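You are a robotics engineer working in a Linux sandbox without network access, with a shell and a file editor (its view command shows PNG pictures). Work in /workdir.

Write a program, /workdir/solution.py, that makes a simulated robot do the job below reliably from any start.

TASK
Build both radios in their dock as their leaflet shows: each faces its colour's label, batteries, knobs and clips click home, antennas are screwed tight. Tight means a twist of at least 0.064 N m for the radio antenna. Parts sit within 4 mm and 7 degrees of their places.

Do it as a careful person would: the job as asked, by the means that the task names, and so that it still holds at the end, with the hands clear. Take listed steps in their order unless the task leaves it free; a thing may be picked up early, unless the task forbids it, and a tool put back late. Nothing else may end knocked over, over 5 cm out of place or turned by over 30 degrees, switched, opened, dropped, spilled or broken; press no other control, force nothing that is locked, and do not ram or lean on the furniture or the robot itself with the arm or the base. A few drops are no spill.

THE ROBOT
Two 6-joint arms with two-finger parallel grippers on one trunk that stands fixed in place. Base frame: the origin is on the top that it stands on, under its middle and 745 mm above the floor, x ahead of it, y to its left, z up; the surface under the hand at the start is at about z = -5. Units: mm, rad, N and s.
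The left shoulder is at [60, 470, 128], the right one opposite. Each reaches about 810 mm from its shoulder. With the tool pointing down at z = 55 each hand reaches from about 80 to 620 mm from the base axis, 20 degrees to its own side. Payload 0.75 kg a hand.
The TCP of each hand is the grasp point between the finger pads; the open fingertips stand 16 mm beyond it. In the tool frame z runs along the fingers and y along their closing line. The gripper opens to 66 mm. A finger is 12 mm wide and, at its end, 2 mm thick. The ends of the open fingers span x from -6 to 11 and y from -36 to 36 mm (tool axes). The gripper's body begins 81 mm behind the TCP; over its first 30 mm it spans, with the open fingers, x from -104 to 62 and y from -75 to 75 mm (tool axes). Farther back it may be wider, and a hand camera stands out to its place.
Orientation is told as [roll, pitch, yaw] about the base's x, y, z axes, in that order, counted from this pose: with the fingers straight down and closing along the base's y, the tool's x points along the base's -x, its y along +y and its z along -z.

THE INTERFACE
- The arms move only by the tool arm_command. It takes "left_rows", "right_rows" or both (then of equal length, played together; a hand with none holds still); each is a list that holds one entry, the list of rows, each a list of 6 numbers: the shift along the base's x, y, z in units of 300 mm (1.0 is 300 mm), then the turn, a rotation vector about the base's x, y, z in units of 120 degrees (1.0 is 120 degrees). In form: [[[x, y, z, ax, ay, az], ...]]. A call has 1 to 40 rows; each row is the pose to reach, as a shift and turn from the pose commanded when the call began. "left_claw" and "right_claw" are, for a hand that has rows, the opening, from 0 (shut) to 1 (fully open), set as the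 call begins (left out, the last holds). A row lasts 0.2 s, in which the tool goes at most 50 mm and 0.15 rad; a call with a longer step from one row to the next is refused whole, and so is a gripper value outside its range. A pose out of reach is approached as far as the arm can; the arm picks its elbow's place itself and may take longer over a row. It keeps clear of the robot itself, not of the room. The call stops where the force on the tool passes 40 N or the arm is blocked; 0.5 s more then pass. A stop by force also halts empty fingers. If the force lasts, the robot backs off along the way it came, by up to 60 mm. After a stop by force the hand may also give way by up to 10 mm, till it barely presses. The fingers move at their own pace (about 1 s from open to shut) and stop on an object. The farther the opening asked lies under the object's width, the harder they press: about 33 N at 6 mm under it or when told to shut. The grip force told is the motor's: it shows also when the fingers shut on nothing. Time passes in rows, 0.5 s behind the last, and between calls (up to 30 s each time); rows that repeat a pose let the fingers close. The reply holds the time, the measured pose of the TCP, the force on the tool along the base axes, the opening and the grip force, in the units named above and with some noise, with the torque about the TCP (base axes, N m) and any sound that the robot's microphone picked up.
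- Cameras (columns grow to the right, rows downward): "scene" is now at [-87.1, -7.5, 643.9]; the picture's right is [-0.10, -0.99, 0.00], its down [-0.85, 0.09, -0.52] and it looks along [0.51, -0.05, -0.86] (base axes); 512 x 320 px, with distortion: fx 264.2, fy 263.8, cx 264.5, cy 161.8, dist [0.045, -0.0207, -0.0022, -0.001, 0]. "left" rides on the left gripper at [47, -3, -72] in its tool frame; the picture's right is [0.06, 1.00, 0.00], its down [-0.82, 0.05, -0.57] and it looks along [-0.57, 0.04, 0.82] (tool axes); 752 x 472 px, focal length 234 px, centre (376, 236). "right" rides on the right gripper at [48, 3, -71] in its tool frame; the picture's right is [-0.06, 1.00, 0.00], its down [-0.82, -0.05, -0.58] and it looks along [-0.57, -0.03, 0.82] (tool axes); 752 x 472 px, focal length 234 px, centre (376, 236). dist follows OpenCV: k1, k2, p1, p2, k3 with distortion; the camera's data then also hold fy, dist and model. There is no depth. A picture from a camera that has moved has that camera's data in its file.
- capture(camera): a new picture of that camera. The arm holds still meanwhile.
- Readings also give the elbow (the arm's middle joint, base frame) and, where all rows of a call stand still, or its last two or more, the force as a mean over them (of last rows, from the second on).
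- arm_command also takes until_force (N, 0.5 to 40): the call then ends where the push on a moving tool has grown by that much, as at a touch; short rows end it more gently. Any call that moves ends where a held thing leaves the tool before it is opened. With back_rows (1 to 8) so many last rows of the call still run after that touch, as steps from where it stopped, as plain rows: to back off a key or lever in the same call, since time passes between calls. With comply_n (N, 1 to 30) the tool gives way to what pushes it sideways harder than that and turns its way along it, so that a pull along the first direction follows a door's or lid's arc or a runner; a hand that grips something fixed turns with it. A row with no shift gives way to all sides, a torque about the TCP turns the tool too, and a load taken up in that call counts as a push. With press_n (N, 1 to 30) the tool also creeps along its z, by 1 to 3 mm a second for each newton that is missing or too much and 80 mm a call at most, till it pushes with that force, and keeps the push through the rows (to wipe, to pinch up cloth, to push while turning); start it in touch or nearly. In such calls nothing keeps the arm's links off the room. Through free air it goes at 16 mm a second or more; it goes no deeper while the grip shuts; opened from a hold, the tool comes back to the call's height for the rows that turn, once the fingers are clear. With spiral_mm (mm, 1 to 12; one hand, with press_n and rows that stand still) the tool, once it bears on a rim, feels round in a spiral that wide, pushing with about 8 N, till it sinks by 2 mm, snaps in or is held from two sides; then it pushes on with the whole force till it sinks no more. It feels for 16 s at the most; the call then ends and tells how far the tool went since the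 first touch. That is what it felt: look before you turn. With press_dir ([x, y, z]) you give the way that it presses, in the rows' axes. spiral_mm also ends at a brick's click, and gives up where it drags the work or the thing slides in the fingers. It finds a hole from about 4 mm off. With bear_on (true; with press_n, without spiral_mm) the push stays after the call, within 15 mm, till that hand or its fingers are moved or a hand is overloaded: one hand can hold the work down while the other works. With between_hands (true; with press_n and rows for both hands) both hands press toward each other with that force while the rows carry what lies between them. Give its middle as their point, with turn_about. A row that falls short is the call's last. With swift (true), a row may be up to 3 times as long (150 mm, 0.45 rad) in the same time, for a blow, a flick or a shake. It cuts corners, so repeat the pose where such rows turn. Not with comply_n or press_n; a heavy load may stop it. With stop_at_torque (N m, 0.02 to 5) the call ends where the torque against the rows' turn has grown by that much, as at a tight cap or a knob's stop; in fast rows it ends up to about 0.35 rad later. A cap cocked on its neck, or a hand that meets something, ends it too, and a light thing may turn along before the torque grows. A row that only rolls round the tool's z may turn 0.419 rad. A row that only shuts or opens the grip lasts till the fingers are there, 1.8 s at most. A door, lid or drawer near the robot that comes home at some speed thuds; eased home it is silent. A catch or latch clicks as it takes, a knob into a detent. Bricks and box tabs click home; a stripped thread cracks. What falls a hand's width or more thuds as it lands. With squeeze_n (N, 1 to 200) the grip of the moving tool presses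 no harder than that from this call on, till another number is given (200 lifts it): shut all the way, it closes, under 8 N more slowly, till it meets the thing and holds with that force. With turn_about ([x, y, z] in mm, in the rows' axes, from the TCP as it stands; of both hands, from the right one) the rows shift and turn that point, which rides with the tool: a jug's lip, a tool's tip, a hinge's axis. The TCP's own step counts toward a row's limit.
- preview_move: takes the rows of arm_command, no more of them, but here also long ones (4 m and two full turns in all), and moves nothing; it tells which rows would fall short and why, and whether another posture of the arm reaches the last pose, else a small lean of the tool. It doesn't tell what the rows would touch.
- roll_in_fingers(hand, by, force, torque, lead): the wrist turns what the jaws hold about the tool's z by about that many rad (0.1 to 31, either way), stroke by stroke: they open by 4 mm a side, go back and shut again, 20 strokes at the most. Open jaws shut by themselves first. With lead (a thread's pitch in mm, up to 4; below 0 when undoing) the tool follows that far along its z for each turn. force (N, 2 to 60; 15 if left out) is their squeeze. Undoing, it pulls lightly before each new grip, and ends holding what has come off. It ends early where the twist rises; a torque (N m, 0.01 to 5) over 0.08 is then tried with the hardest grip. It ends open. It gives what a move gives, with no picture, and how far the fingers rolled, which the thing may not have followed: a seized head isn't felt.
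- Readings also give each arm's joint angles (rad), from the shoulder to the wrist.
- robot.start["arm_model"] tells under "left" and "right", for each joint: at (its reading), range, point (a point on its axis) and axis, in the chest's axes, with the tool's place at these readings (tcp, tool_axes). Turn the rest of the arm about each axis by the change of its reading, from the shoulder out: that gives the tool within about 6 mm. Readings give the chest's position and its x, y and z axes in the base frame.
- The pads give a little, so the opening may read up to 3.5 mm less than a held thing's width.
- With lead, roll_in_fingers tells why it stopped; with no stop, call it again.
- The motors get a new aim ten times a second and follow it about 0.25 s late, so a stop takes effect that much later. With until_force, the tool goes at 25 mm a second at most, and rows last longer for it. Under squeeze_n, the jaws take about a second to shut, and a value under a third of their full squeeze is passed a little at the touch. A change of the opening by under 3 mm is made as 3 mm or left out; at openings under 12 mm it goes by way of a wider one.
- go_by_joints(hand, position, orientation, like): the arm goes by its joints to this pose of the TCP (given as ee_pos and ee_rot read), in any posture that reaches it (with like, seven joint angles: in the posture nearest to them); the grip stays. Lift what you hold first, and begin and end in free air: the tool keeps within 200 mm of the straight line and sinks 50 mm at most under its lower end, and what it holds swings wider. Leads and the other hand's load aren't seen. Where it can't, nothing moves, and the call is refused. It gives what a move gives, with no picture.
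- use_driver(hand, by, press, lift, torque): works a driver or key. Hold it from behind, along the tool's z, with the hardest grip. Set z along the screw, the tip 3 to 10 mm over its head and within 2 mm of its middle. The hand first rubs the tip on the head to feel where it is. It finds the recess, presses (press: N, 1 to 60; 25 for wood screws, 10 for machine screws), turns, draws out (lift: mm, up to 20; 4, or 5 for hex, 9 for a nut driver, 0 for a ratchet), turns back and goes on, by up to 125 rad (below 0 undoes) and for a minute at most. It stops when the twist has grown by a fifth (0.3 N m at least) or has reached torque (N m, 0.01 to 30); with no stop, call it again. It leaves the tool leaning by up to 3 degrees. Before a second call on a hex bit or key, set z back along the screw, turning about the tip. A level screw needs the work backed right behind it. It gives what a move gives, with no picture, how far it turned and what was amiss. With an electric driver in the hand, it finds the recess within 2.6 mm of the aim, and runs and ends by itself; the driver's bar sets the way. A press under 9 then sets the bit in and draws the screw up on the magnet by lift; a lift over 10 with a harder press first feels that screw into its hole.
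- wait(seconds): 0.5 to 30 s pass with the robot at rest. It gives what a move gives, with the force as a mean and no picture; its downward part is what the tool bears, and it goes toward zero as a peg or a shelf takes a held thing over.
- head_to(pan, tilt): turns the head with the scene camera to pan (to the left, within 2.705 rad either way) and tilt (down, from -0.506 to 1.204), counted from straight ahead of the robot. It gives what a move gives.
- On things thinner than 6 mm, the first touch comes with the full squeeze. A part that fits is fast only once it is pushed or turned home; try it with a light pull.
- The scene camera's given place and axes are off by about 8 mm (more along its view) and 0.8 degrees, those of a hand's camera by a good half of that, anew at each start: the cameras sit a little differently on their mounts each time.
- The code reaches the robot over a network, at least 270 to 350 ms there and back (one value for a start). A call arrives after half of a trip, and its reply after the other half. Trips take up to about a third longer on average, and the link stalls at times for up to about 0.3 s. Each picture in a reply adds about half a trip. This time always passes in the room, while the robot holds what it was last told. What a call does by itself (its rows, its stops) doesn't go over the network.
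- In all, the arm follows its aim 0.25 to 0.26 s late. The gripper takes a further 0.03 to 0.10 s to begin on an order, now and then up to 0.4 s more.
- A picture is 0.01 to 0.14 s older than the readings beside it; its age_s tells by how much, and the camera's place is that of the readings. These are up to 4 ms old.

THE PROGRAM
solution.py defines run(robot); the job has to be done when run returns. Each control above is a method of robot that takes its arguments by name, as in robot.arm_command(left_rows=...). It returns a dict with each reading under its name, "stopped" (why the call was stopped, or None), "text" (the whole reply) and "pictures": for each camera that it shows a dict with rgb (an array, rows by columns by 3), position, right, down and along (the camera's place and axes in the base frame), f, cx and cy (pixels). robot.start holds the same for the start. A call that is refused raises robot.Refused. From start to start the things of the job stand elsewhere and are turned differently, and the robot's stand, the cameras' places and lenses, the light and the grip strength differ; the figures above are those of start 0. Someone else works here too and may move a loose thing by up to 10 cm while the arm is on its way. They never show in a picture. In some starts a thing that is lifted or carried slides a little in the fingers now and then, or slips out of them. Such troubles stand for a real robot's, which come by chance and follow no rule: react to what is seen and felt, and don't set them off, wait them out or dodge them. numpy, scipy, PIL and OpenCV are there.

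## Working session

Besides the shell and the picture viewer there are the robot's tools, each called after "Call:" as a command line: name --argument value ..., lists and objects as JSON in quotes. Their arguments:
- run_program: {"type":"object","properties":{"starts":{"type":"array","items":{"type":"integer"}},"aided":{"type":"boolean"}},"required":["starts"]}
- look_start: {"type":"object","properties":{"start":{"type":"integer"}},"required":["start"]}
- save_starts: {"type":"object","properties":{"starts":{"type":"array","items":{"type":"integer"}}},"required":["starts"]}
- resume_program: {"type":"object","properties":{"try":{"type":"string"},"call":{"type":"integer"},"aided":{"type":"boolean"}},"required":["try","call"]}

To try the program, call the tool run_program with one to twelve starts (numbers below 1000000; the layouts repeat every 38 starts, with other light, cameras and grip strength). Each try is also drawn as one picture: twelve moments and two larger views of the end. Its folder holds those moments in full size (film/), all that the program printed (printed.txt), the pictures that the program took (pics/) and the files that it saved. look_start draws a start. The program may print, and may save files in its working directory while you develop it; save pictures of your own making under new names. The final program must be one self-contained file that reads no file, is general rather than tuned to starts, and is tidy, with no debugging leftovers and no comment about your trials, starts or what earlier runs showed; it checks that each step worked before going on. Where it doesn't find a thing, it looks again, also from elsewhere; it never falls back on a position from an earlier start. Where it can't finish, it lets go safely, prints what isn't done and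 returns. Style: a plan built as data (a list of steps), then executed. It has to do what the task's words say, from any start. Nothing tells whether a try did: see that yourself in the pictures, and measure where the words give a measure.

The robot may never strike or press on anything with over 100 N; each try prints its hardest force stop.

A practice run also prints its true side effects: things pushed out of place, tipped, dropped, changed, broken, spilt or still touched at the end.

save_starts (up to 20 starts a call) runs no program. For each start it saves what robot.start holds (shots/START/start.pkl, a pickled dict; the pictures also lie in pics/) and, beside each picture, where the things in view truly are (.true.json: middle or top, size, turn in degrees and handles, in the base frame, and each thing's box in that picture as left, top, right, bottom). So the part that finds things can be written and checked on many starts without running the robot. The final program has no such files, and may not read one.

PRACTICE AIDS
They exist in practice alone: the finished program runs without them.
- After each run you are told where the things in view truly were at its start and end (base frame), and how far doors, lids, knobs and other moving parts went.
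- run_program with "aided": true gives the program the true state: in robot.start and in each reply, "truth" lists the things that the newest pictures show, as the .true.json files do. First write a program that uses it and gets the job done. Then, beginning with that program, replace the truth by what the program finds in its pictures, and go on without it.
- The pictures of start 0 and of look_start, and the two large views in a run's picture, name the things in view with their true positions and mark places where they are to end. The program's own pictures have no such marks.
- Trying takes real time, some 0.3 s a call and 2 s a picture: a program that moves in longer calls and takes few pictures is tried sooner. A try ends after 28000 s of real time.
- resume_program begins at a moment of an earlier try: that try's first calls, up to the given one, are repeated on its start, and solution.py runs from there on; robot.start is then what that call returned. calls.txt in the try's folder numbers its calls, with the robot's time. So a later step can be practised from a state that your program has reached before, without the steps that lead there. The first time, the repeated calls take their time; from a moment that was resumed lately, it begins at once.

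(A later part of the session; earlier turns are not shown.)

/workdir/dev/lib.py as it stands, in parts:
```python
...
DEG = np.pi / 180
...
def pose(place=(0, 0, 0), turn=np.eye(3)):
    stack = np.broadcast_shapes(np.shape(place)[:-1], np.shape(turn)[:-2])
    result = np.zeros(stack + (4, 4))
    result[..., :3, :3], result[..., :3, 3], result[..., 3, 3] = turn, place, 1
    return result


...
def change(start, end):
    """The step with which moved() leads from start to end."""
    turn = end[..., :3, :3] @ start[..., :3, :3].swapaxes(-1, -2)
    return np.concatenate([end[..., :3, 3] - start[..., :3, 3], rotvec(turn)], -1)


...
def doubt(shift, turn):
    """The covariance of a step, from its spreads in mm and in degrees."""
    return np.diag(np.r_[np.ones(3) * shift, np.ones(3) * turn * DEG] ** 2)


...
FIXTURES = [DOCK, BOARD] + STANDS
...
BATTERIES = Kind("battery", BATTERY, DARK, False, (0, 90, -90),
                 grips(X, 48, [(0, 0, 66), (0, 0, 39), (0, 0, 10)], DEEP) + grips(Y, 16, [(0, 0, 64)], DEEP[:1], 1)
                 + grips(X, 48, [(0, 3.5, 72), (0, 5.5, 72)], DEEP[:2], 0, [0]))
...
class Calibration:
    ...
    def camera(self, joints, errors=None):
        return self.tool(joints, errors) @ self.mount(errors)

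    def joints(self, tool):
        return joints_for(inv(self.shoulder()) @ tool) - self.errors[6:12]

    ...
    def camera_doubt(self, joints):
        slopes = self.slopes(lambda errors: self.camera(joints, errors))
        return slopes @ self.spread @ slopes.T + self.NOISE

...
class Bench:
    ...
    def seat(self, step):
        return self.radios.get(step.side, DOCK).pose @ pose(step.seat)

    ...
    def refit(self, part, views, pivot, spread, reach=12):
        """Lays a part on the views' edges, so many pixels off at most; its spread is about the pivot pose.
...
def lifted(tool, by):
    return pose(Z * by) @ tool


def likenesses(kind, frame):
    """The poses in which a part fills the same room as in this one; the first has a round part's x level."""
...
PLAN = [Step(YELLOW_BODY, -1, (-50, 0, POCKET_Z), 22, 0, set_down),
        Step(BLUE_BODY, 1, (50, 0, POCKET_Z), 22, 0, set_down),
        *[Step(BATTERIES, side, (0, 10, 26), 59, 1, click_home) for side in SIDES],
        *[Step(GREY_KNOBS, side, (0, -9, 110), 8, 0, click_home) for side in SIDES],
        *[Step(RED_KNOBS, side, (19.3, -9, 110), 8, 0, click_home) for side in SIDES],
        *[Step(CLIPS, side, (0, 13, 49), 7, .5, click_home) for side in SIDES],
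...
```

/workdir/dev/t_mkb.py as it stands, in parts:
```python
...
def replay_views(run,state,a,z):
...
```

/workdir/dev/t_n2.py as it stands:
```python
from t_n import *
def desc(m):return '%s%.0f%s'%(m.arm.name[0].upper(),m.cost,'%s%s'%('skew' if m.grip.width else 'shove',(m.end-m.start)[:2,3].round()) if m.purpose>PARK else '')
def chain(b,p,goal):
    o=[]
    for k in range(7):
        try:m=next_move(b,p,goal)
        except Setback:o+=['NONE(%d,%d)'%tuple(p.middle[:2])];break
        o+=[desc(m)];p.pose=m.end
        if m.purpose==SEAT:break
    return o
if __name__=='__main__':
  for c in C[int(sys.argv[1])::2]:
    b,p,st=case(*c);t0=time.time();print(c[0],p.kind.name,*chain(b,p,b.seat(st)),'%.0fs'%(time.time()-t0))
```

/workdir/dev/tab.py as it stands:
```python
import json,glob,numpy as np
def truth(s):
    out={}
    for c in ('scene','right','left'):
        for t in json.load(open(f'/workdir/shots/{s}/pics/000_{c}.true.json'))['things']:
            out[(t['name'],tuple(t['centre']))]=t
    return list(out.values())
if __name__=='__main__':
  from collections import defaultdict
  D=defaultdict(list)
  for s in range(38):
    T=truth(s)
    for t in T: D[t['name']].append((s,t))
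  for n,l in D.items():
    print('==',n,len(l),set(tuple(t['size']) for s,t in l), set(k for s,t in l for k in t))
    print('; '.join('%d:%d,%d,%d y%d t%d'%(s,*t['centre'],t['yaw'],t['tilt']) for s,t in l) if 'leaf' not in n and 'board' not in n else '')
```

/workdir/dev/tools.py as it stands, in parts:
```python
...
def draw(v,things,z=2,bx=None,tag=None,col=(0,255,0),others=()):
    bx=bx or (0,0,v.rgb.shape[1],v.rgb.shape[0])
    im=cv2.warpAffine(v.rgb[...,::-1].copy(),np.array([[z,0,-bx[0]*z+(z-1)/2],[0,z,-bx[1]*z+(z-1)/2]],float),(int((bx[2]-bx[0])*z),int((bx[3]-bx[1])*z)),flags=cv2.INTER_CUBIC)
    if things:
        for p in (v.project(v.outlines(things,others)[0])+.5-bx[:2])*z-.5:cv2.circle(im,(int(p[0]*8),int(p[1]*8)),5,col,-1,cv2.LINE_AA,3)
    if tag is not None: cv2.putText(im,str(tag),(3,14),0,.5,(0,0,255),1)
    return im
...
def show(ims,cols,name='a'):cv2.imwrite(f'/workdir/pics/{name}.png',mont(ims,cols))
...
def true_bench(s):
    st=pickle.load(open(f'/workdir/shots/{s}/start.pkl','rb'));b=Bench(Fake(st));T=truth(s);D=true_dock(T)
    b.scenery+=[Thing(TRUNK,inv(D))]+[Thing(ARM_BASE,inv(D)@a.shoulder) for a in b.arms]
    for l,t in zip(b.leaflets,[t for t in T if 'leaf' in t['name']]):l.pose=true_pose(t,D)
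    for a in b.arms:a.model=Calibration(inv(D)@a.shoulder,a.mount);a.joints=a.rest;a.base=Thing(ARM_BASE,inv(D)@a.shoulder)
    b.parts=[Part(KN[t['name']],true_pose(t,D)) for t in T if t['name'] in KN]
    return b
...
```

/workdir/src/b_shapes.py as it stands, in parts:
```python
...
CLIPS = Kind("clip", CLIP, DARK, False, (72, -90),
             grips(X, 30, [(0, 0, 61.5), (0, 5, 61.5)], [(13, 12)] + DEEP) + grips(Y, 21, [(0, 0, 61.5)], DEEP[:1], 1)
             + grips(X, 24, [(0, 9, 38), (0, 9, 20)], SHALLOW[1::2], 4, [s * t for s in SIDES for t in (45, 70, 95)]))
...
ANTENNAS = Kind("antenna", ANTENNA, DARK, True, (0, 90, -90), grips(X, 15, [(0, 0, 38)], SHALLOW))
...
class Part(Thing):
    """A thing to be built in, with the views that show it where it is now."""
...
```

View /workdir/pics/a.png

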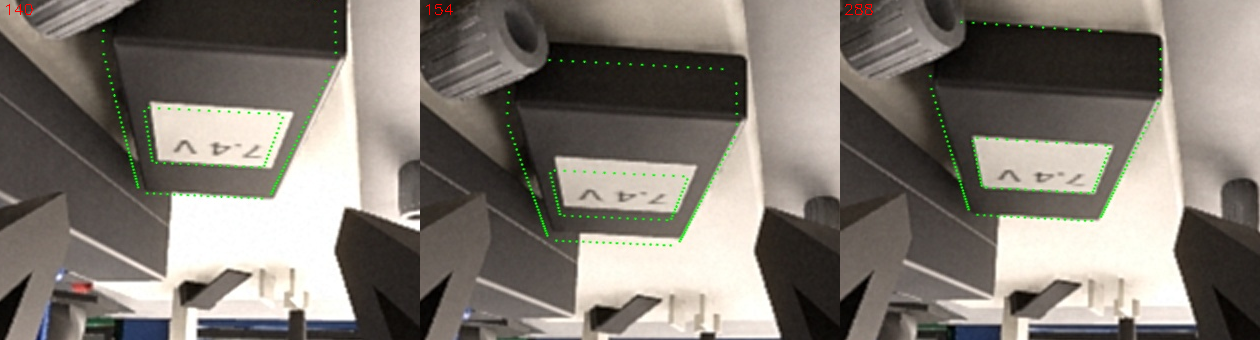

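```bash
cd /workdir && head -16 runs/036_start25/trace.txt | cut -c1-200; cat dev/t_way.py; cat dev/both.sh; cat dev/tools.py | head -80
```

```text
  found yellow body (-216.3 -20.7 59) 0.74/0.92 tilt 1 err 1.2
     rejected yellow body (-216.1 -20.8 59) 0.71/0.86 tilt 1 err 1.0
  found blue body (316.6 -133.2 56.9) 0.68/0.86 tilt 13 err 1.8
  found red knob (-263.5 -124.9 -1.9) 0.78/0.97 tilt 91 hole 0.03 err 1.1
  found red knob (367.4 -14.4 9) 0.65/0.96 tilt 5 hole -0.57 err 0.8
  found antenna (-345.6 69.9 41.5) 0.80/0.87 tilt 1 err 1.3
  found antenna (345.2 70.1 42.1) 0.77/0.95 tilt 0 err 0.5
  found battery (-32.5 120.2 7.8) 0.77/0.96 tilt 90 err 0.9
  found battery (-165.7 139.4 5.9) 0.76/0.91 tilt 101 err 0.6
  found clip (-233.3 113.6 2.6) 0.78/0.93 tilt 73 err 1.1
  found clip (54 92.4 3.9) 0.58/0.85 tilt 72 err 0.5
  found grey knob (-126.2 -96.1 8.1) 0.78/0.95 tilt 91 hole -0.01 err 0.8
  found grey knob (91.2 -139.5 -1) 0.66/0.81 tilt 90 hole -0.02 err 1.5
cpu 68.1
saved state0.pkl at call 45
== yellow body -1 left 1.1 last (0 0 1) lean [1, 0] (22, 34, 0.0) 
from t_n2 import *
def follow(a,path,gap=None,**k):
    a.joints=np.array(path[-1]);a.gap=a.gap if gap is None else gap
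Arm.follow=follow
FAIL=[]
_fw=lib.find_way
def fw(arm,goal,balls,things):
    w=_fw(arm,goal,balls,things)
    if w is None:
        n=len(glob.glob('/tmp/fw_%s_*'%sys.argv[1]));dump((arm,goal,balls,things),'/tmp/fw_%s_%d.pkl'%(sys.argv[1],n))
    return w
lib.find_way=fw
def chain(b,p,st):
    o=[];goal=b.seat(st)
    for k in range(9):
        try:m=next_move(b,p,st)
        except Setback:o+=['NONE(%d,%d)'%tuple(p.middle[:2])];break
        o+=[desc(m)];a=m.arm;p.pose=m.start;ph='reach'
        try:
            b.reach(a,backed(m.start@m.grip.pose,STAND_OFF),m.grip.opening)
            if m.purpose!=SHOVE:
                T=a.eased(lifted(m.start@m.grip.pose,LIFT));ok=hand_room(T[None],hand_balls(0,p.shape,m.grip.pose)[-1:],b.leaflets)[0]>0;o+=[] if ok else ['low!'];a.joints=a.model.joints(T if ok else lifted(m.start@m.grip.pose,15));a.gap=m.grip.width;a.load,a.grasp=p,m.grip.pose;ph='carry'
                hover(b,a,m.end,st.mouth+(25 if st.side in b.radios else 40) if m.purpose==SEAT else 35)
        except Setback as e:
            o+=['[%s!]'%ph];a.load=None;continue
        a.load=None;a.gap=m.grip.opening;a.joints=a.model.joints(a.eased(backed(m.end@m.grip.pose,STAND_OFF)))
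        p.pose=m.end
        if m.purpose==SEAT:break
    return o
if __name__=='__main__':
  import os
  for s in list(map(int,os.environ['S'].split()) if 'S' in os.environ else range(38))[int(sys.argv[1])::2]:
    b=true_bench(s);t0=time.time();o=[]
    for st in PLAN:
        c=[p for p in b.loose() if p.kind is st.kind]
        if not c:o.append(st.kind.name[:2]+'?');continue
        p=max(c,key=lambda p:p.middle[0]*st.side);o.append(st.kind.name[:2]+':'+''.join(chain(b,p,st)))
        if st.side in b.radios:b.parts.remove(p);h=b.radios[st.side];h.shape=h.shape.joined(p.shape,st.seat)
        else:p.pose=b.seat(st);b.radios[st.side]=p
    print(s,' '.join(x for x in o if os.environ.get('ALL') or any(k in x for k in('!','NONE','sh','sk'))),'%ds'%(time.time()-t0),flush=True)
#!/bin/sh
cd /workdir; cat src/*.py > dev/lib.py; cd dev; export OMP_NUM_THREADS=1; (python $1 0 > /tmp/a1 2>&1 & python $1 1 > /tmp/a2 2>&1; wait); cat /tmp/a1 /tmp/a2
import sys,pickle,json,glob,time
sys.path.insert(0,'/workdir/dev')
from lib import *
import lib
from mont import mont
from tab import truth
np.set_printoptions(precision=2,suppress=True,linewidth=200)
def draw(v,things,z=2,bx=None,tag=None,col=(0,255,0),others=()):
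    bx=bx or (0,0,v.rgb.shape[1],v.rgb.shape[0])
    im=cv2.warpAffine(v.rgb[...,::-1].copy(),np.array([[z,0,-bx[0]*z+(z-1)/2],[0,z,-bx[1]*z+(z-1)/2]],float),(int((bx[2]-bx[0])*z),int((bx[3]-bx[1])*z)),flags=cv2.INTER_CUBIC)
    if things:
        for p in (v.project(v.outlines(things,others)[0])+.5-bx[:2])*z-.5:cv2.circle(im,(int(p[0]*8),int(p[1]*8)),5,col,-1,cv2.LINE_AA,3)
    if tag is not None: cv2.putText(im,str(tag),(3,14),0,.5,(0,0,255),1)
    return im
def around(v,p,r):
    u=v.project(np.array(p)[None])[0];return (int(u[0])-r,int(u[1])-r,int(u[0])+r,int(u[1])+r)
def show(ims,cols,name='a'):cv2.imwrite(f'/workdir/pics/{name}.png',mont(ims,cols))
def true_dock(T):
    A=sorted([t['centre'] for t in T if 'antenna' in t['name']],key=lambda c:-c[1]);A=np.array(A,float)
    R=rot(swing(X,unit((A[-1]-A[0])*(1,1,0))));return pose((A[0]+A[-1])/2-R@(0,70,42.5),R)
HALF={'body':59,'battery':39,'clip':34,'grey':11,'red':8.5,'antenna':42.5,'leaflet':132.5}
def true_pose(t,dock):
    h=[v for k,v in HALF.items() if k in t['name']]
    return inv(dock)@pose(t['centre'],rot(Z*t['yaw']*DEG)@rot(X*t['tilt']*DEG))@pose(-Z*(h[0] if h else 0))
def read_log(run):
    import os
    if os.path.exists(f'/workdir/runs/{run}/log.pkl'):return pickle.load(open(f'/workdir/runs/{run}/log.pkl','rb'))
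    L=[];f=open(f'/workdir/runs/{run}/log.pkls','rb')
    while f.peek(1):L.append(pickle.load(f))
    return L
class Fake:
    def __init__(s,start):s.start=start
    def capture(s,**k):return s.next
    def arm_command(s,**k):return s.start
def rebuild(run,upto=18):
    L=read_log(run);r=Fake(L[0][2]);b=Bench(r);b.truth={}
    for n,kw,o in L:
        if len(b.views)>=upto:break
        for t in o.get('truth') or []:b.truth[t['name'],tuple(np.round(np.array(t['centre'])/1))]=t
        r.next=o
        if n=='capture':
            if kw['camera']=='scene':b.find_bearings()
            else:
                a=b.arms[kw['camera']=='right'];b.look(a);vs=[v for v in b.views if v.arm is a]
                if len(vs)==9:b.see_fingers(a,vs)
        else:
            for a in b.arms:a.read(o)
    T=[]
    for l in b.leaflets:place_leaflet(l,b.views)
    for t in b.truth.values():
        if not any(t['name']==u['name'] and length(np.subtract(t['centre'],u['centre']))<14 for u in T):T.append(t)
    b.truth=T;b.D=true_dock(T)
    return b
KN={'yellow radio body':YELLOW_BODY,'blue radio body':BLUE_BODY,'battery pack':BATTERIES,'belt clip':CLIPS,'grey channel knob':GREY_KNOBS,'red volume knob':RED_KNOBS,'radio antenna':ANTENNAS}
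def true_bench(s):
    st=pickle.load(open(f'/workdir/shots/{s}/start.pkl','rb'));b=Bench(Fake(st));T=truth(s);D=true_dock(T)
    b.scenery+=[Thing(TRUNK,inv(D))]+[Thing(ARM_BASE,inv(D)@a.shoulder) for a in b.arms]
    for l,t in zip(b.leaflets,[t for t in T if 'leaf' in t['name']]):l.pose=true_pose(t,D)
    for a in b.arms:a.model=Calibration(inv(D)@a.shoulder,a.mount);a.joints=a.rest;a.base=Thing(ARM_BASE,inv(D)@a.shoulder)
    b.parts=[Part(KN[t['name']],true_pose(t,D)) for t in T if t['name'] in KN]
    return b
def _named(robot):
    d={k:v for k,v in lib.__dict__.items() if isinstance(v,(Shape,Thing,Kind))};d.update({'STAND%d'%i:t for i,t in enumerate(STANDS)});return d
def cached(run):
    import os
    f='/tmp/bench_%s.pkl'%run
    if not os.path.exists(f):
        b=rebuild(run);ids={id(v):k for k,v in _named(0).items()};b.robot.next=None
        for v in b.views:v.blurred={}
        class P(pickle.Pickler):
            def persistent_id(s,o):return ids.get(id(o))
        with open(f,'wb') as h:P(h).dump(b)
    class U(pickle.Unpickler):
        def persistent_load(s,k):return _named(0)[k]
    return U(open(f,'rb')).load()
RUNS=['012_start0','012_start5','021_start4']+['024_start%d'%s for s in (3,7,13,14,15,17,20,26,34,37)]
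class Replay:
    class Refused(Exception):pass
    def __init__(s,run):s.L=read_log(run);s.start=s.L[0][2];s.i=0
    def __getattr__(s,n):
```

```bash
cd /workdir/dev && cat t_mkb.py; sed -n 80,120p tools.py; cat ../src/c_vision.py
```

```text
from tools import *
import os
def stream(run):
    f=open(f'/workdir/runs/{run}/log.pkls','rb')
    while f.peek(1):yield pickle.load(f)
class R2(Replay):
    def __init__(s,st):s.start=st
    def capture(s,**k):return s.next
    def arm_command(s,**k):return s.last
def rebuild(run):
    L=stream(run);st=next(L)[2];r=R2(st);r.last=st;b=Bench(r,[s.kind for s in PLAN]);T=[]
    for n,kw,o in L:
        for t in o.get('truth') or []:
            if not any(t['name']==u['name'] and length(np.subtract(t['centre'],u['centre']))<14 for u in T):T.append(t)
        r.next=o
        if n=='capture':
            if kw['camera']=='scene':b.find_bearings()
            else:
                a=b.arms[kw['camera']=='right'];b.look(a);vs=[v for v in b.views if v.arm is a]
                if len(vs)==10:b.see_fingers(a,vs)
                if len(b.views)==20:break
        else:
            r.last=o
            for a in b.arms:a.read(o)
    b.truth=T;b.D=true_dock(T)
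    for l in b.leaflets:place_leaflet(l,[b.overview]+b.views)
    return b
ALL=sorted(r for r in os.listdir('/workdir/runs') if r[:3] in os.environ.get('R','029 030 032 033').split())
def get(run):
    f='/tmp/bench_%s.pkl'%run
    if not os.path.exists(f):dump(rebuild(run),f)
    return load(f)
if __name__=='__main__':
    for run in ALL[int(sys.argv[1])::2]:b=get(run);print(run[2:].replace('_start',':'),len([t for t in b.truth if t['name'] in KN]),end=' ',flush=True)
def replay_views(run,state,a,z):
    "the bench of a saved state, with the views of calls a..z"
    b,st=load(f'/workdir/runs/{run}/state{state}.pkl');b.views=[];b.robot=b.arms[0].robot=b.arms[1].robot=R2(st)
    for i,(n,kw,o) in enumerate(stream(run)):
        if i>z:return b
        if n!='capture':[x.read(o) for x in b.arms]
        elif i>=a and kw['camera']!='scene':b.robot.next=o;b.look(b.arms[kw['camera']=='right']).n=i;b.T=o.get('truth')
    return b
    def __getattr__(s,n):
        def f(**kw):
            s.i+=1;assert s.L[s.i][0]==n,(s.i,n,s.L[s.i][0]);return s.L[s.i][2]
        return f
def _gs(v):return {k:x for k,x in v.__dict__.items() if k not in('tone','white')}|{'blurred':{}}
View.__getstate__=_gs
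def dump(o,f):
    ids={id(v):k for k,v in _named(0).items()}
    class P(pickle.Pickler):
        def persistent_id(s,o):return 'robot' if isinstance(o,(Replay,)) else ids.get(id(o))
    with open(f,'wb') as h:P(h).dump(o)
def load(f):
    class U(pickle.Unpickler):
        def persistent_load(s,k):return None if k=='robot' else _named(0)[k]
    return U(open(f,'rb')).load()
lib.trace=lib.debug_view=lib.debug_guess=lib.debug_truth=lambda *a:0


# ---------------------------------------------------------------- pictures and outlines

def camera_pose(picture):
    turn = np.stack([picture["right"], picture["down"], picture["along"]], 1)
    return pose(picture["position"], rot(rotvec(turn)))


def sample(image, pixels, smooth=True, outside=None):
    """The image's values at these pixels (an array of any shape whose last axis is column, row)."""
    flat = pixels.reshape(-1, 2).astype(np.float32)
    rows = np.pad(flat, ((0, 1024 - len(flat) % 1024), (0, 0))).reshape(-1, 1024, 2)
    border = dict(borderMode=cv2.BORDER_REPLICATE) if outside is None else dict(borderValue=(outside,) * 4)
    values = cv2.remap(image, np.clip(rows, -9, 9999), None, int(smooth), **border)
    return values.reshape((-1,) + image.shape[2:])[:len(flat)].reshape(pixels.shape[:-1] + image.shape[2:])


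class View:
    """A picture without distortion, and the pose of the camera that took it."""

    def __init__(self, picture, frame):
        self.rgb, self.f, self.pose = np.ascontiguousarray(picture["rgb"], np.uint8), picture["f"], frame
        self.centre = np.array([picture["cx"], picture["cy"]]) - .5
        if "dist" in picture:
            lens = np.array([[self.f, 0, self.centre[0]], [0, picture["fy"], self.centre[1]], [0, 0, 1]])
            plain = lens.copy()
            plain[1, 1] = self.f
            self.rgb = cv2.undistort(self.rgb, lens, np.array(picture["dist"], float), None, plain)
        self.blind, self.blurred = np.zeros(self.rgb.shape[:2], np.uint8), {}

    @property
    def eye(self):
        return self.pose[:3, 3]

    def project(self, points):
        local = carry(inv(self.pose), points)
        return self.f * local[..., :2] / np.maximum(local[..., 2:], 1e-3) + self.centre

    def on_level(self, pixels, height):
        """Where the rays of these pixels meet the level plane at that height."""
        rays = np.c_[(pixels - self.centre) / self.f, np.ones(len(pixels))] @ self.pose[:3, :3].T
        return self.eye + rays * (height - self.eye[2]) / rays[:, 2:]

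    def shows(self, points):
        return sample(self.blind, self.project(points), False, 1) == 0

    def cover(self, things, margin=0):
        """The mask of the pixels that the things take up, widened by a margin."""
        mask = np.zeros_like(self.blind)
        for thing in things:
            eye = carry(inv(thing.pose), self.eye)
            for solid in thing.shape.solids:
                points = carry(thing.pose, np.vstack([solid.corners, solid.outline(eye)[0]]))
                points = points[(points - self.eye) @ self.pose[:3, 2] > 5]
                if len(points) > 2:
                    corners = cv2.convexHull(np.round(self.project(points) * 4).astype(np.int32))
                    cv2.fillConvexPoly(mask, corners, 1, shift=2)
        return cv2.dilate(mask, np.ones((2 * margin + 1,) * 2, np.uint8))

    def outline(self, thing, others=()):
        """The visible points of a thing's outline, the way out of it at each, their inks and their weights."""
        eye, solids = carry(inv(thing.pose), self.eye), thing.shape.solids
        rims = {k: solid.outline(eye) for k, solid in enumerate(solids) if solid.ink != NONE}
        owner = np.concatenate([np.full(len(rim[0]), k) for k, rim in rims.items()])
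        points, out, spans = (np.concatenate(column) for column in zip(*rims.values()))
        points, out = carry(thing.pose, points), out @ thing.pose[:3, :3].T
        inks = np.array([solid.ink for solid in solids])[owner]
        is_print = np.array([np.ptp(solid.corners, axis=0).min() < .3 for solid in solids])[owner]
        beside, first, behind = points + out * np.where(is_print, 0, .3)[:, None], np.full(len(inks), np.inf), 0 * inks
        for other in dict.fromkeys([thing, *others]):
            for k, (near, ink, entry) in enumerate(other.meets(self.eye, beside)):
                closer = (entry < first[near]) & ((other is not thing) | (owner[near] != k))
                first[near[closer]], behind[near[closer]] = entry[closer], ink
        seen = self.shows(points) & (first > .998)
        weight = np.minimum(spans * self.f / 3, 2) * np.where((behind == inks) & ~is_print, .2, 1)
        return points[seen], out[seen], inks[seen], weight[seen]

    def outlines(self, things, others=()):
        return [np.concatenate(column) for column in zip(*[self.outline(t, [*things, *others]) for t in things])]

    def contrast(self, pixels, out, inks, blur):
        """How well (-1 to 1) the picture, blurred by so many pixels, shows outline points at these pixels."""
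        if blur not in self.blurred:
            self.blurred[blur] = cv2.GaussianBlur(self.rgb, (0, 0), blur * .6)
        normal, seen = unit((out @ self.pose[:3, :3])[:, :2]), sample(self.blind, pixels, False, 1) == 0
        if GREY in inks:  # neither darker nor lighter for sure, so only the direction of the edge counts
            right, down = normal.T
            return (sample(self.grain, pixels) * np.c_[right ** 2 - down ** 2, 2 * right * down]).sum(-1) * seen
        inner, outer = (sample(self.blurred[blur], pixels + s * blur * normal).astype(np.float32) for s in SIDES)
        drop = np.einsum("...ij,ij->...i", inner - outer, INKS[inks]) / ((inner + outer) @ INKS[LIGHT] / 2 + 15)
        return np.tanh(2.5 * drop) * seen

    @cached_property
    def grain(self):
        """At each pixel, the cosine and the sine of twice the direction in which the tone changes sharply."""
        down, right = np.gradient(self.tone - cv2.GaussianBlur(self.tone, (0, 0), 2))
        return np.dstack([right ** 2 - down ** 2, 2 * right * down]) / (right ** 2 + down ** 2 + 4e-5)[..., None]

    @cached_property
    def tone(self):
        return np.log(cv2.GaussianBlur(self.rgb @ INKS[LIGHT], (0, 0), .7) + 15)

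    @cached_property
    def white(self):
        """The colour of the bright ground."""
        return np.median(self.rgb[self.tone >= np.percentile(self.tone[self.blind == 0], 70)], 0).astype(np.float32)

    def edges(self, points, out, inks, reach):
        """The picture's edges across each outline point: how many pixels beyond it, and how clear (0 to 1)."""
        normal = unit((out @ self.pose[:3, :3])[:, :2])[:, None]
        steps = np.arange(-reach - 2, reach + 2.1, .5)
        pixels = self.project(points)[:, None] + normal * steps[:, None]
        colours = np.mean([sample(self.rgb, pixels + n * normal[..., ::-1] * (-1, 1)) for n in (-1, 0, 1)], 0, np.float32)
        fall, light = colours[:, 1:-5] - colours[:, 5:-1], colours @ INKS[LIGHT]
        drop = (fall @ INKS[inks][..., None])[..., 0]
        drop[inks == GREY] = 1.5 * length(fall[inks == GREY])
        before, at, after = drop[:, :-2], drop[:, 1:-1], drop[:, 2:]
        peak = (at >= before) & (at > after) & (sample(self.blind, pixels[:, 4:-4], False, 1) == 0)
        offsets = steps[4:-4] + np.clip((before - after) / np.minimum(before - 2 * at + after, -1e-6), -1, 1) / 4
        glare = .9 * (light[:, 8:] - light[:, :-8]) / (light[:, 8:] + light[:, :-8] + 1)  # light spreads into dark
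        return offsets + glare, peak * np.tanh(np.maximum(at / (light[:, 4:-4] + 15) - .04, 0) / .25)

    def gains(self, points, out, pivot):
        """By how many pixels each outline point moves outward with a step about the pivot."""
        depth = (points - self.eye) @ self.pose[:3, 2]
        gain = out * (self.f / depth / length((out @ self.pose[:3, :3])[:, :2]))[:, None]
        return np.c_[gain, np.cross(points - pivot, gain)]

    def pull(self, outline, pivot, reach):
        """Normal equations (6 x 7) for the step about the pivot that lays an outline on the picture's edges."""
        points, out, inks, weight = outline
        if not len(points):
            return np.zeros((6, 7))
        offsets, clear = self.edges(points, out, inks, reach)
        best = np.arange(len(points)), (clear * np.exp(-.5 * (offsets / reach) ** 2)).argmax(1)
        rows, scale = self.gains(points, out, pivot), max(reach / 3.5, .6)
        weight = weight * clear[best] / (1 + (offsets[best] / scale) ** 2) ** 2 / (2 * scale) ** 2
        return (rows * weight[:, None]).T @ np.c_[rows, offsets[best]]

    def ballot(self, outline, pivot, reach):
        """A function that tells, for many steps about the pivot, how much of the outline comes to lie on edges."""
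        points, out, inks, weight = outline
        clear, rows = self.edges(points, out, inks, reach)[1] ** .7, self.gains(points, out, pivot)

        def count(steps, slack):
            bell = -np.linspace(-1, 1, int(4 * slack) + 1) ** 2
            table = np.pad(ndimage.grey_dilation(clear, structure=bell[None]), ((0, 0), (1, 1)), constant_values=.1)
            cells = np.clip((2 * (steps @ rows.T + reach) + 1.5).astype(int), 0, table.shape[1] - 1)
            return table[np.arange(len(rows)), cells] @ weight

        return count

    def support(self, outline):
        """How much of the outline lies on an edge of the picture, and how much there is of it."""
        *marks, weight = outline
        if not len(weight):
            return np.zeros(2)
        offsets, clear = self.edges(*marks, 2)
        return np.array([weight @ (np.clip(1.8 - np.abs(offsets), 0, 1) * (clear > .1)).max(1), weight.sum()])


def share_of(support):
    return support[0] / max(support[1], 5)


def settle(frame, pull, reaches, spread, prior=None):
    """Moves a pose onto the pictures' edges; pull(pose, reach) gives the normal equations."""
    prior, stiffness = frame if prior is None else prior, np.linalg.inv(spread)
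    for reach in reaches:
        system = pull(frame, reach)
        frame = moved(frame, np.linalg.solve(system[:, :6] + stiffness, system[:, 6] + stiffness @ change(frame, prior)))
    return frame


def hunt(frame, spread, merit, rounds, count=400):
    """Random search that narrows in on the pose of highest merit(poses, round)."""
    mean = np.zeros(6)
    for stage in rounds:
        steps = mean + DICE.standard_normal((count, 6)) @ np.linalg.cholesky(spread + doubt(.01, .001)).T
        best = steps[np.argsort(-merit(moved(frame, steps), stage))[:count // 16]]
        mean, spread = best.mean(0), 1.2 * np.cov(best.T) + .05 * spread
    return moved(frame, mean)


def fixture_pull(view, others, reach):
    system = view.pull(view.outlines(FIXTURES, others), view.eye, reach)
    system[:, 6] *= -1
    return system


def locate_camera(view, spread, others=()):
    """Finds a view's pose from the dock and the board; returns the share of their outline that fits."""
    prior = view.pose
    points, out, inks, _ = view.outlines([DOCK, BOARD], others)
    chosen = DICE.permutation(np.flatnonzero(length(points - view.eye) < 2 * view.eye[2] + 100))[:400]
    if len(chosen) < 20:
        return 0.0
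    points, out, inks = points[chosen], out[chosen], inks[chosen]

    def seen_from(frames):
        return view.project(carry(prior @ inv(frames), points))

    def merit(frames, blur):
        return view.contrast(seen_from(frames), out, inks, blur).mean(1)

    def pull(frame, reach):
        view.pose = frame
        return fixture_pull(view, others, reach)

    scatter = np.median(length(seen_from(moved(prior, DICE.multivariate_normal(np.zeros(6), spread, 30))).std(0)))
    start = hunt(prior, spread, merit, (7, 7, 5, 5, 4, 3, 2), 600) if scatter > 2.5 else prior
    view.pose = settle(start, pull, (7, 5, 3, 2, 2) if scatter > 1 else (5, 3, 2), spread, prior)
    return share_of(view.support(view.outlines([DOCK, BOARD], others)))
```

```bash
cd /workdir/dev && cat > t_13.py <<'E'
from t_mkb import *
run='036_start13'
ims=[]
for z in (140,154):
    b=replay_views(run,3,139,z);v=b.views[-1];a=v.arm
    print(z,v.share,change(a.model.camera(v.joints),v.pose)*[1,1,1,57,57,57],v.joints,np.sqrt(np.diag(a.model.camera_doubt(v.joints)))*[1,1,1,57,57,57])
    p=[p for p in b.parts if p.kind is BATTERIES][0];print(p.pose[:3,3],len(p.views))
    ims.append(draw(v,FIXTURES+[p],1,others=b.parts))
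    P=p.pose
    for sp,reach in ((doubt((2,2,.3),(.7,.7,4)),12),(doubt(2,(1.5,1.5,4)),12),(doubt(2,(1.5,1.5,4)),20)):
        p.pose=P;print(b.refit(p,[v],pose(p.middle),sp,reach),change(P,p.pose)*[1,1,1,57,57,57])
show(ims,2)
E
python t_13.py
```

```text
140 0.4812571893289194 [-0.07  0.42 -0.22  0.06 -0.05 -0.  ] [-0.79  0.45  1.67 -1.02  0.76  1.57] [0.5  0.47 0.45 0.13 0.11 0.11]
[  4.07 108.28   7.95] 5
0.9104646290022093 [-1.29  3.28 -0.22  0.21 -0.33 -0.6 ]
0.8624268549392571 [-0.16  3.01 -0.84  0.39 -0.5  -0.7 ]
0.9163649232175313 [-0.95  3.22 -0.49  0.34 -0.49 -0.6 ]
154 0.4768023967091892 [-0.13  0.27 -0.38  0.05 -0.02 -0.01] [-0.8   0.47  1.68 -0.99  0.73  1.56] [0.51 0.48 0.44 0.13 0.11 0.11]
[  4.07 108.28   7.95] 5
0.8645925930683519 [-2.28  3.03 -0.24  0.46 -0.33 -0.55]
0.8532024804701801 [ 0.53  1.63 -1.94  0.75 -0.93  0.26]
0.8564282133273581 [ 0.47  1.71 -1.89  0.74 -0.9   0.21]
```

View /workdir/pics/a.png

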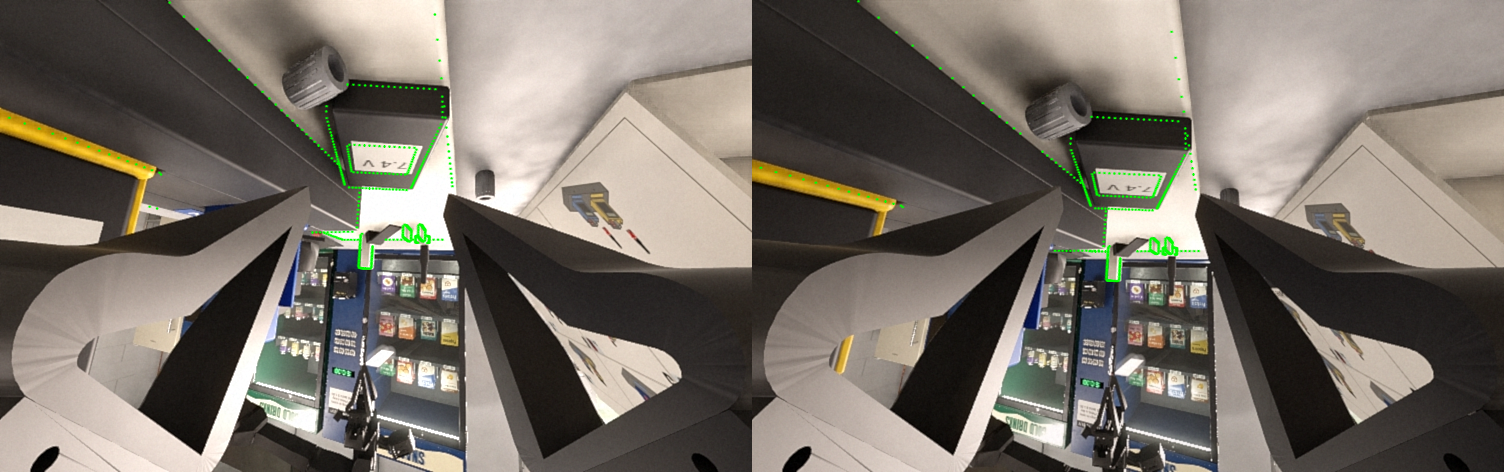

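```bash
cd /workdir/dev && cat > t_om.py <<'E'
from tools import *
for s in range(38):
    b=true_bench(s);o=[]
    for st in PLAN:
        if st.fasten is set_down:b.radios[st.side]=Part(st.kind,b.seat(st));continue
        g=likenesses(st.kind,b.seat(st));T=lifted(g,st.mouth+8)[:,None]@[x.pose for x in st.kind.grips]
        up=T[...,2,2]<-np.cos(8*DEG)
        q=[a.model.joints(T)[...,2][up].max() for a in b.arms]
        if st.kind in (BATTERIES,CLIPS,ANTENNAS):o.append('%s%+d %.2f/%.2f'%(st.kind.name[:2],st.side,*q))
    print(s,' '.join(o))
E
python t_om.py; cat ../src/b_shapes.py | sed -n 60,131p
```

```text
0 ba-1 1.35/0.20 ba+1 0.79/0.85 cl-1 1.30/0.20 cl+1 0.70/0.77 an-1 1.32/0.20 an+1 0.79/0.20
1 ba-1 1.40/0.20 ba+1 0.79/1.11 cl-1 1.35/0.20 cl+1 0.70/1.05 an-1 1.37/0.20 an+1 0.78/0.80
2 ba-1 1.14/0.68 ba+1 0.20/1.38 cl-1 1.08/0.57 cl+1 0.20/1.33 an-1 1.12/0.20 an+1 0.20/1.15
3 ba-1 1.58/0.20 ba+1 1.09/0.74 cl-1 1.53/0.20 cl+1 1.03/0.64 an-1 1.54/0.20 an+1 1.07/0.20
4 ba-1 1.18/0.45 ba+1 0.20/1.31 cl-1 1.12/0.20 cl+1 0.20/1.26 an-1 1.15/0.20 an+1 0.20/1.05
5 ba-1 1.18/0.20 ba+1 0.20/1.28 cl-1 1.12/0.20 cl+1 0.20/1.23 an-1 1.16/0.20 an+1 0.20/1.02
6 ba-1 1.32/0.20 ba+1 0.51/1.10 cl-1 1.26/0.20 cl+1 0.26/1.03 an-1 1.28/0.20 an+1 0.49/0.82
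7 ba-1 1.36/0.59 ba+1 0.53/1.26 cl-1 1.31/0.43 cl+1 0.37/1.21 an-1 1.31/0.20 an+1 0.47/1.06
8 ba-1 1.24/0.20 ba+1 0.42/1.05 cl-1 1.19/0.20 cl+1 0.20/0.98 an-1 1.22/0.20 an+1 0.45/0.73
9 ba-1 1.37/0.20 ba+1 0.66/1.14 cl-1 1.32/0.20 cl+1 0.55/1.08 an-1 1.33/0.20 an+1 0.64/0.87
10 ba-1 1.37/0.20 ba+1 0.78/0.87 cl-1 1.32/0.20 cl+1 0.69/0.80 an-1 1.34/0.20 an+1 0.78/0.35
11 ba-1 0.98/0.58 ba+1 0.20/1.31 cl-1 0.91/0.42 cl+1 0.20/1.26 an-1 0.97/0.20 an+1 0.20/1.09
12 ba-1 0.86/0.74 ba+1 0.20/1.39 cl-1 0.77/0.64 cl+1 0.20/1.34 an-1 0.85/0.20 an+1 0.20/1.17
13 ba-1 1.35/0.80 ba+1 0.47/1.38 cl-1 1.30/0.71 cl+1 0.20/1.33 an-1 1.29/0.20 an+1 0.38/1.18
14 ba-1 1.36/0.20 ba+1 0.72/1.15 cl-1 1.31/0.20 cl+1 0.62/1.09 an-1 1.33/0.20 an+1 0.72/0.86
15 ba-1 1.27/0.57 ba+1 0.20/1.26 cl-1 1.22/0.40 cl+1 0.20/1.20 an-1 1.23/0.20 an+1 0.20/1.05
16 ba-1 1.45/0.20 ba+1 0.82/1.11 cl-1 1.40/0.20 cl+1 0.74/1.05 an-1 1.41/0.20 an+1 0.81/0.84
17 ba-1 1.43/0.35 ba+1 0.81/1.29 cl-1 1.38/0.20 cl+1 0.72/1.24 an-1 1.39/0.20 an+1 0.78/1.03
18 ba-1 1.19/0.94 ba+1 0.20/1.44 cl-1 1.14/0.87 cl+1 0.20/1.38 an-1 1.15/0.61 an+1 0.20/1.26
19 ba-1 1.10/0.75 ba+1 0.20/1.33 cl-1 1.05/0.64 cl+1 0.20/1.28 an-1 1.08/0.20 an+1 0.20/1.14
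20 ba-1 1.14/0.85 ba+1 0.20/1.40 cl-1 1.09/0.76 cl+1 0.20/1.35 an-1 1.11/0.33 an+1 0.20/1.20
21 ba-1 1.07/0.60 ba+1 0.20/1.32 cl-1 1.00/0.45 cl+1 0.20/1.27 an-1 1.04/0.20 an+1 0.20/1.09
22 ba-1 1.00/0.32 ba+1 0.20/1.21 cl-1 0.93/0.20 cl+1 0.20/1.15 an-1 0.97/0.20 an+1 0.20/0.98
23 ba-1 1.24/0.20 ba+1 0.25/1.21 cl-1 1.18/0.20 cl+1 0.20/1.15 an-1 1.21/0.20 an+1 0.24/0.94
24 ba-1 0.53/0.97 ba+1 0.20/1.50 cl-1 0.31/0.90 cl+1 0.20/1.45 an-1 0.54/0.60 an+1 0.20/1.30
25 ba-1 1.37/0.70 ba+1 0.58/1.35 cl-1 1.33/0.59 cl+1 0.46/1.30 an-1 1.33/0.20 an+1 0.55/1.14
26 ba-1 1.40/0.86 ba+1 0.65/1.43 cl-1 1.36/0.78 cl+1 0.55/1.38 an-1 1.35/0.36 an+1 0.59/1.23
27 ba-1 1.13/0.80 ba+1 0.20/1.38 cl-1 1.08/0.71 cl+1 0.20/1.32 an-1 1.10/0.20 an+1 0.20/1.17
28 ba-1 1.39/0.72 ba+1 0.63/1.35 cl-1 1.35/0.62 cl+1 0.53/1.29 an-1 1.35/0.20 an+1 0.59/1.14
29 ba-1 1.44/0.67 ba+1 0.86/1.41 cl-1 1.39/0.58 cl+1 0.78/1.37 an-1 1.41/0.20 an+1 0.85/1.15
30 ba-1 1.16/0.47 ba+1 0.20/1.27 cl-1 1.11/0.20 cl+1 0.20/1.21 an-1 1.14/0.20 an+1 0.20/1.04
31 ba-1 0.86/0.95 ba+1 0.20/1.46 cl-1 0.79/0.88 cl+1 0.20/1.41 an-1 0.84/0.58 an+1 0.20/1.27
32 ba-1 1.23/0.82 ba+1 0.20/1.37 cl-1 1.18/0.73 cl+1 0.20/1.31 an-1 1.19/0.20 an+1 0.20/1.17
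33 ba-1 1.40/0.84 ba+1 0.64/1.43 cl-1 1.35/0.76 cl+1 0.54/1.38 an-1 1.36/0.20 an+1 0.61/1.22
34 ba-1 1.45/0.20 ba+1 0.94/1.30 cl-1 1.40/0.20 cl+1 0.87/1.26 an-1 1.42/0.20 an+1 0.93/1.01
35 ba-1 0.95/0.88 ba+1 0.20/1.42 cl-1 0.88/0.80 cl+1 0.20/1.37 an-1 0.93/0.43 an+1 0.20/1.23
36 ba-1 1.38/0.42 ba+1 0.79/1.33 cl-1 1.33/0.20 cl+1 0.70/1.28 an-1 1.35/0.20 an+1 0.78/1.05
37 ba-1 1.45/0.70 ba+1 0.89/1.42 cl-1 1.40/0.61 cl+1 0.82/1.38 an-1 1.41/0.20 an+1 0.88/1.16
# ---------------------------------------------------------------- kinds of parts and ways to hold them

PAD_X, TIP_Z, PALM_Z = 3.5, 16.0, -65.0  # the middle of the pads, the fingers' ends and roots, in the tool's frame
PINCH = np.array([PAD_X, 0, 12])
Grip = namedtuple("Grip", "pose width opening cost")


class Kind:
    """A kind of part; its rests are the tilts about x, in degrees, at which it can be put down."""

    def __init__(self, name, shape, ink, is_round, rests, holds):
        self.name, self.shape, self.ink, self.round, self.rests, self.grips = name, shape, ink, is_round, rests, holds
        self.footprint = np.prod(sorted(shape.high - shape.low)[:2])


TILTS = [0, 180] + [s * t for s in SIDES for t in (15, 30, 38, 45, 52, 60, 75, 90, 105, 120, 135, 150)]


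def grips(across, width, points, fits, cost=0.0, tilts=TILTS, way=-Z):
    """Tool poses in a part's frame that pinch it at these points, coming this way or tilted away from it.

    Each fit tells how far the fingertips pass the point, and how much wider than the part they open.
    """
    found = []
    for (k, point), tilt, (n, (depth, play)), s in itertools.product(enumerate(points), tilts, enumerate(fits), SIDES):
        along = rot(across * tilt * DEG) @ way
        turn = np.stack([np.cross(s * across, along), s * across, along], 1)
        tool = pose(point - turn @ (PAD_X, 0, TIP_Z - depth), turn)
        found.append(Grip(tool, width, min(width + play, OPEN), cost + .5 * k + 1.5 * n))
    return found


def unhindered(shape, holds):
    """The grips by which the hand does not run into the part itself."""
    def clear(grip):
        fingers = np.vstack([carry(finger.pose, finger.shape.points) for finger in fingers_at(grip.pose, grip.width + 6)])
        return Thing(shape).distance(fingers).min() > 2 and carry(inv(grip.pose), shape.points)[:, 2].min() > PALM_Z

    return list(filter(clear, holds))


DEEP, SHALLOW = [(7, 12), (3, 12), (2, 6)], [(6, 12), (3, 12), (.5, 12), (.5, 6)]
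BODY_GRIPS = unhindered(body_shape(NONE), [
    *grips(Y, 22, [(0, -9, 94), (0, -9, 60), (0, -9, 103)], [(18, 12), (7, 12)]),
    *grips(X, 56, [(0, -9, 97), (0, -7, 50), (0, 0, 16)], [(6, 12)], 1),
    *[grip for s in SIDES for grip in grips(Y, 22, [(s * 18, -9, 97)], [(7, 12)], 1, [s * tilt for tilt in (45, 60, 75, 90)])]])
YELLOW_BODY = Kind("yellow body", body_shape(YELLOW), YELLOW, False, (0, 90, -96), BODY_GRIPS)
BLUE_BODY = Kind("blue body", body_shape(BLUE), BLUE, False, (0, 90, -96), BODY_GRIPS)
BATTERIES = Kind("battery", BATTERY, DARK, False, (0, 90, -90),
                 grips(X, 48, [(0, 0, 66), (0, 0, 39), (0, 0, 10)], DEEP) + grips(Y, 16, [(0, 0, 64)], DEEP[:1], 1)
                 + grips(X, 48, [(0, 3.5, 72), (0, 5.5, 72)], DEEP[:2], 0, [0]))
CLIPS = Kind("clip", CLIP, DARK, False, (72, -90),
             grips(X, 30, [(0, 0, 61.5), (0, 5, 61.5)], [(13, 12)] + DEEP) + grips(Y, 21, [(0, 0, 61.5)], DEEP[:1], 1)
             + grips(X, 24, [(0, 9, 38), (0, 9, 20)], SHALLOW[1::2], 4, [s * t for s in SIDES for t in (45, 70, 95)]))
GREY_KNOBS = Kind("grey knob", GREY_KNOB, GREY, True, (0, 90, -90),
                  grips(X, 14.8, [(0, 0, 11), (0, 0, 15)], SHALLOW) + grips(Z, 22, [(0, 0, 11)], SHALLOW, 1, [0], -Y))
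RED_KNOBS = Kind("red knob", RED_KNOB, RED, True, (0, 90, -90),
                 grips(X, 14.2, [(0, 0, 10)], SHALLOW) + grips(Z, 17, [(0, 0, 8.5)], SHALLOW, 1, [0], -Y))
ANTENNAS = Kind("antenna", ANTENNA, DARK, True, (0, 90, -90), grips(X, 15, [(0, 0, 38)], SHALLOW))
KNOBS = GREY_KNOBS, RED_KNOBS


class Part(Thing):
    """A thing to be built in, with the views that show it where it is now."""

    def __init__(self, kind, frame, views=()):
        super().__init__(kind.shape, frame)
        self.kind, self.views, self.doubtful = kind, list(views), False

    def flip(self, axis):
        self.pose = self.pose @ pose(self.shape.middle, rot(axis * np.pi)) @ pose(-self.shape.middle)
        return self
```

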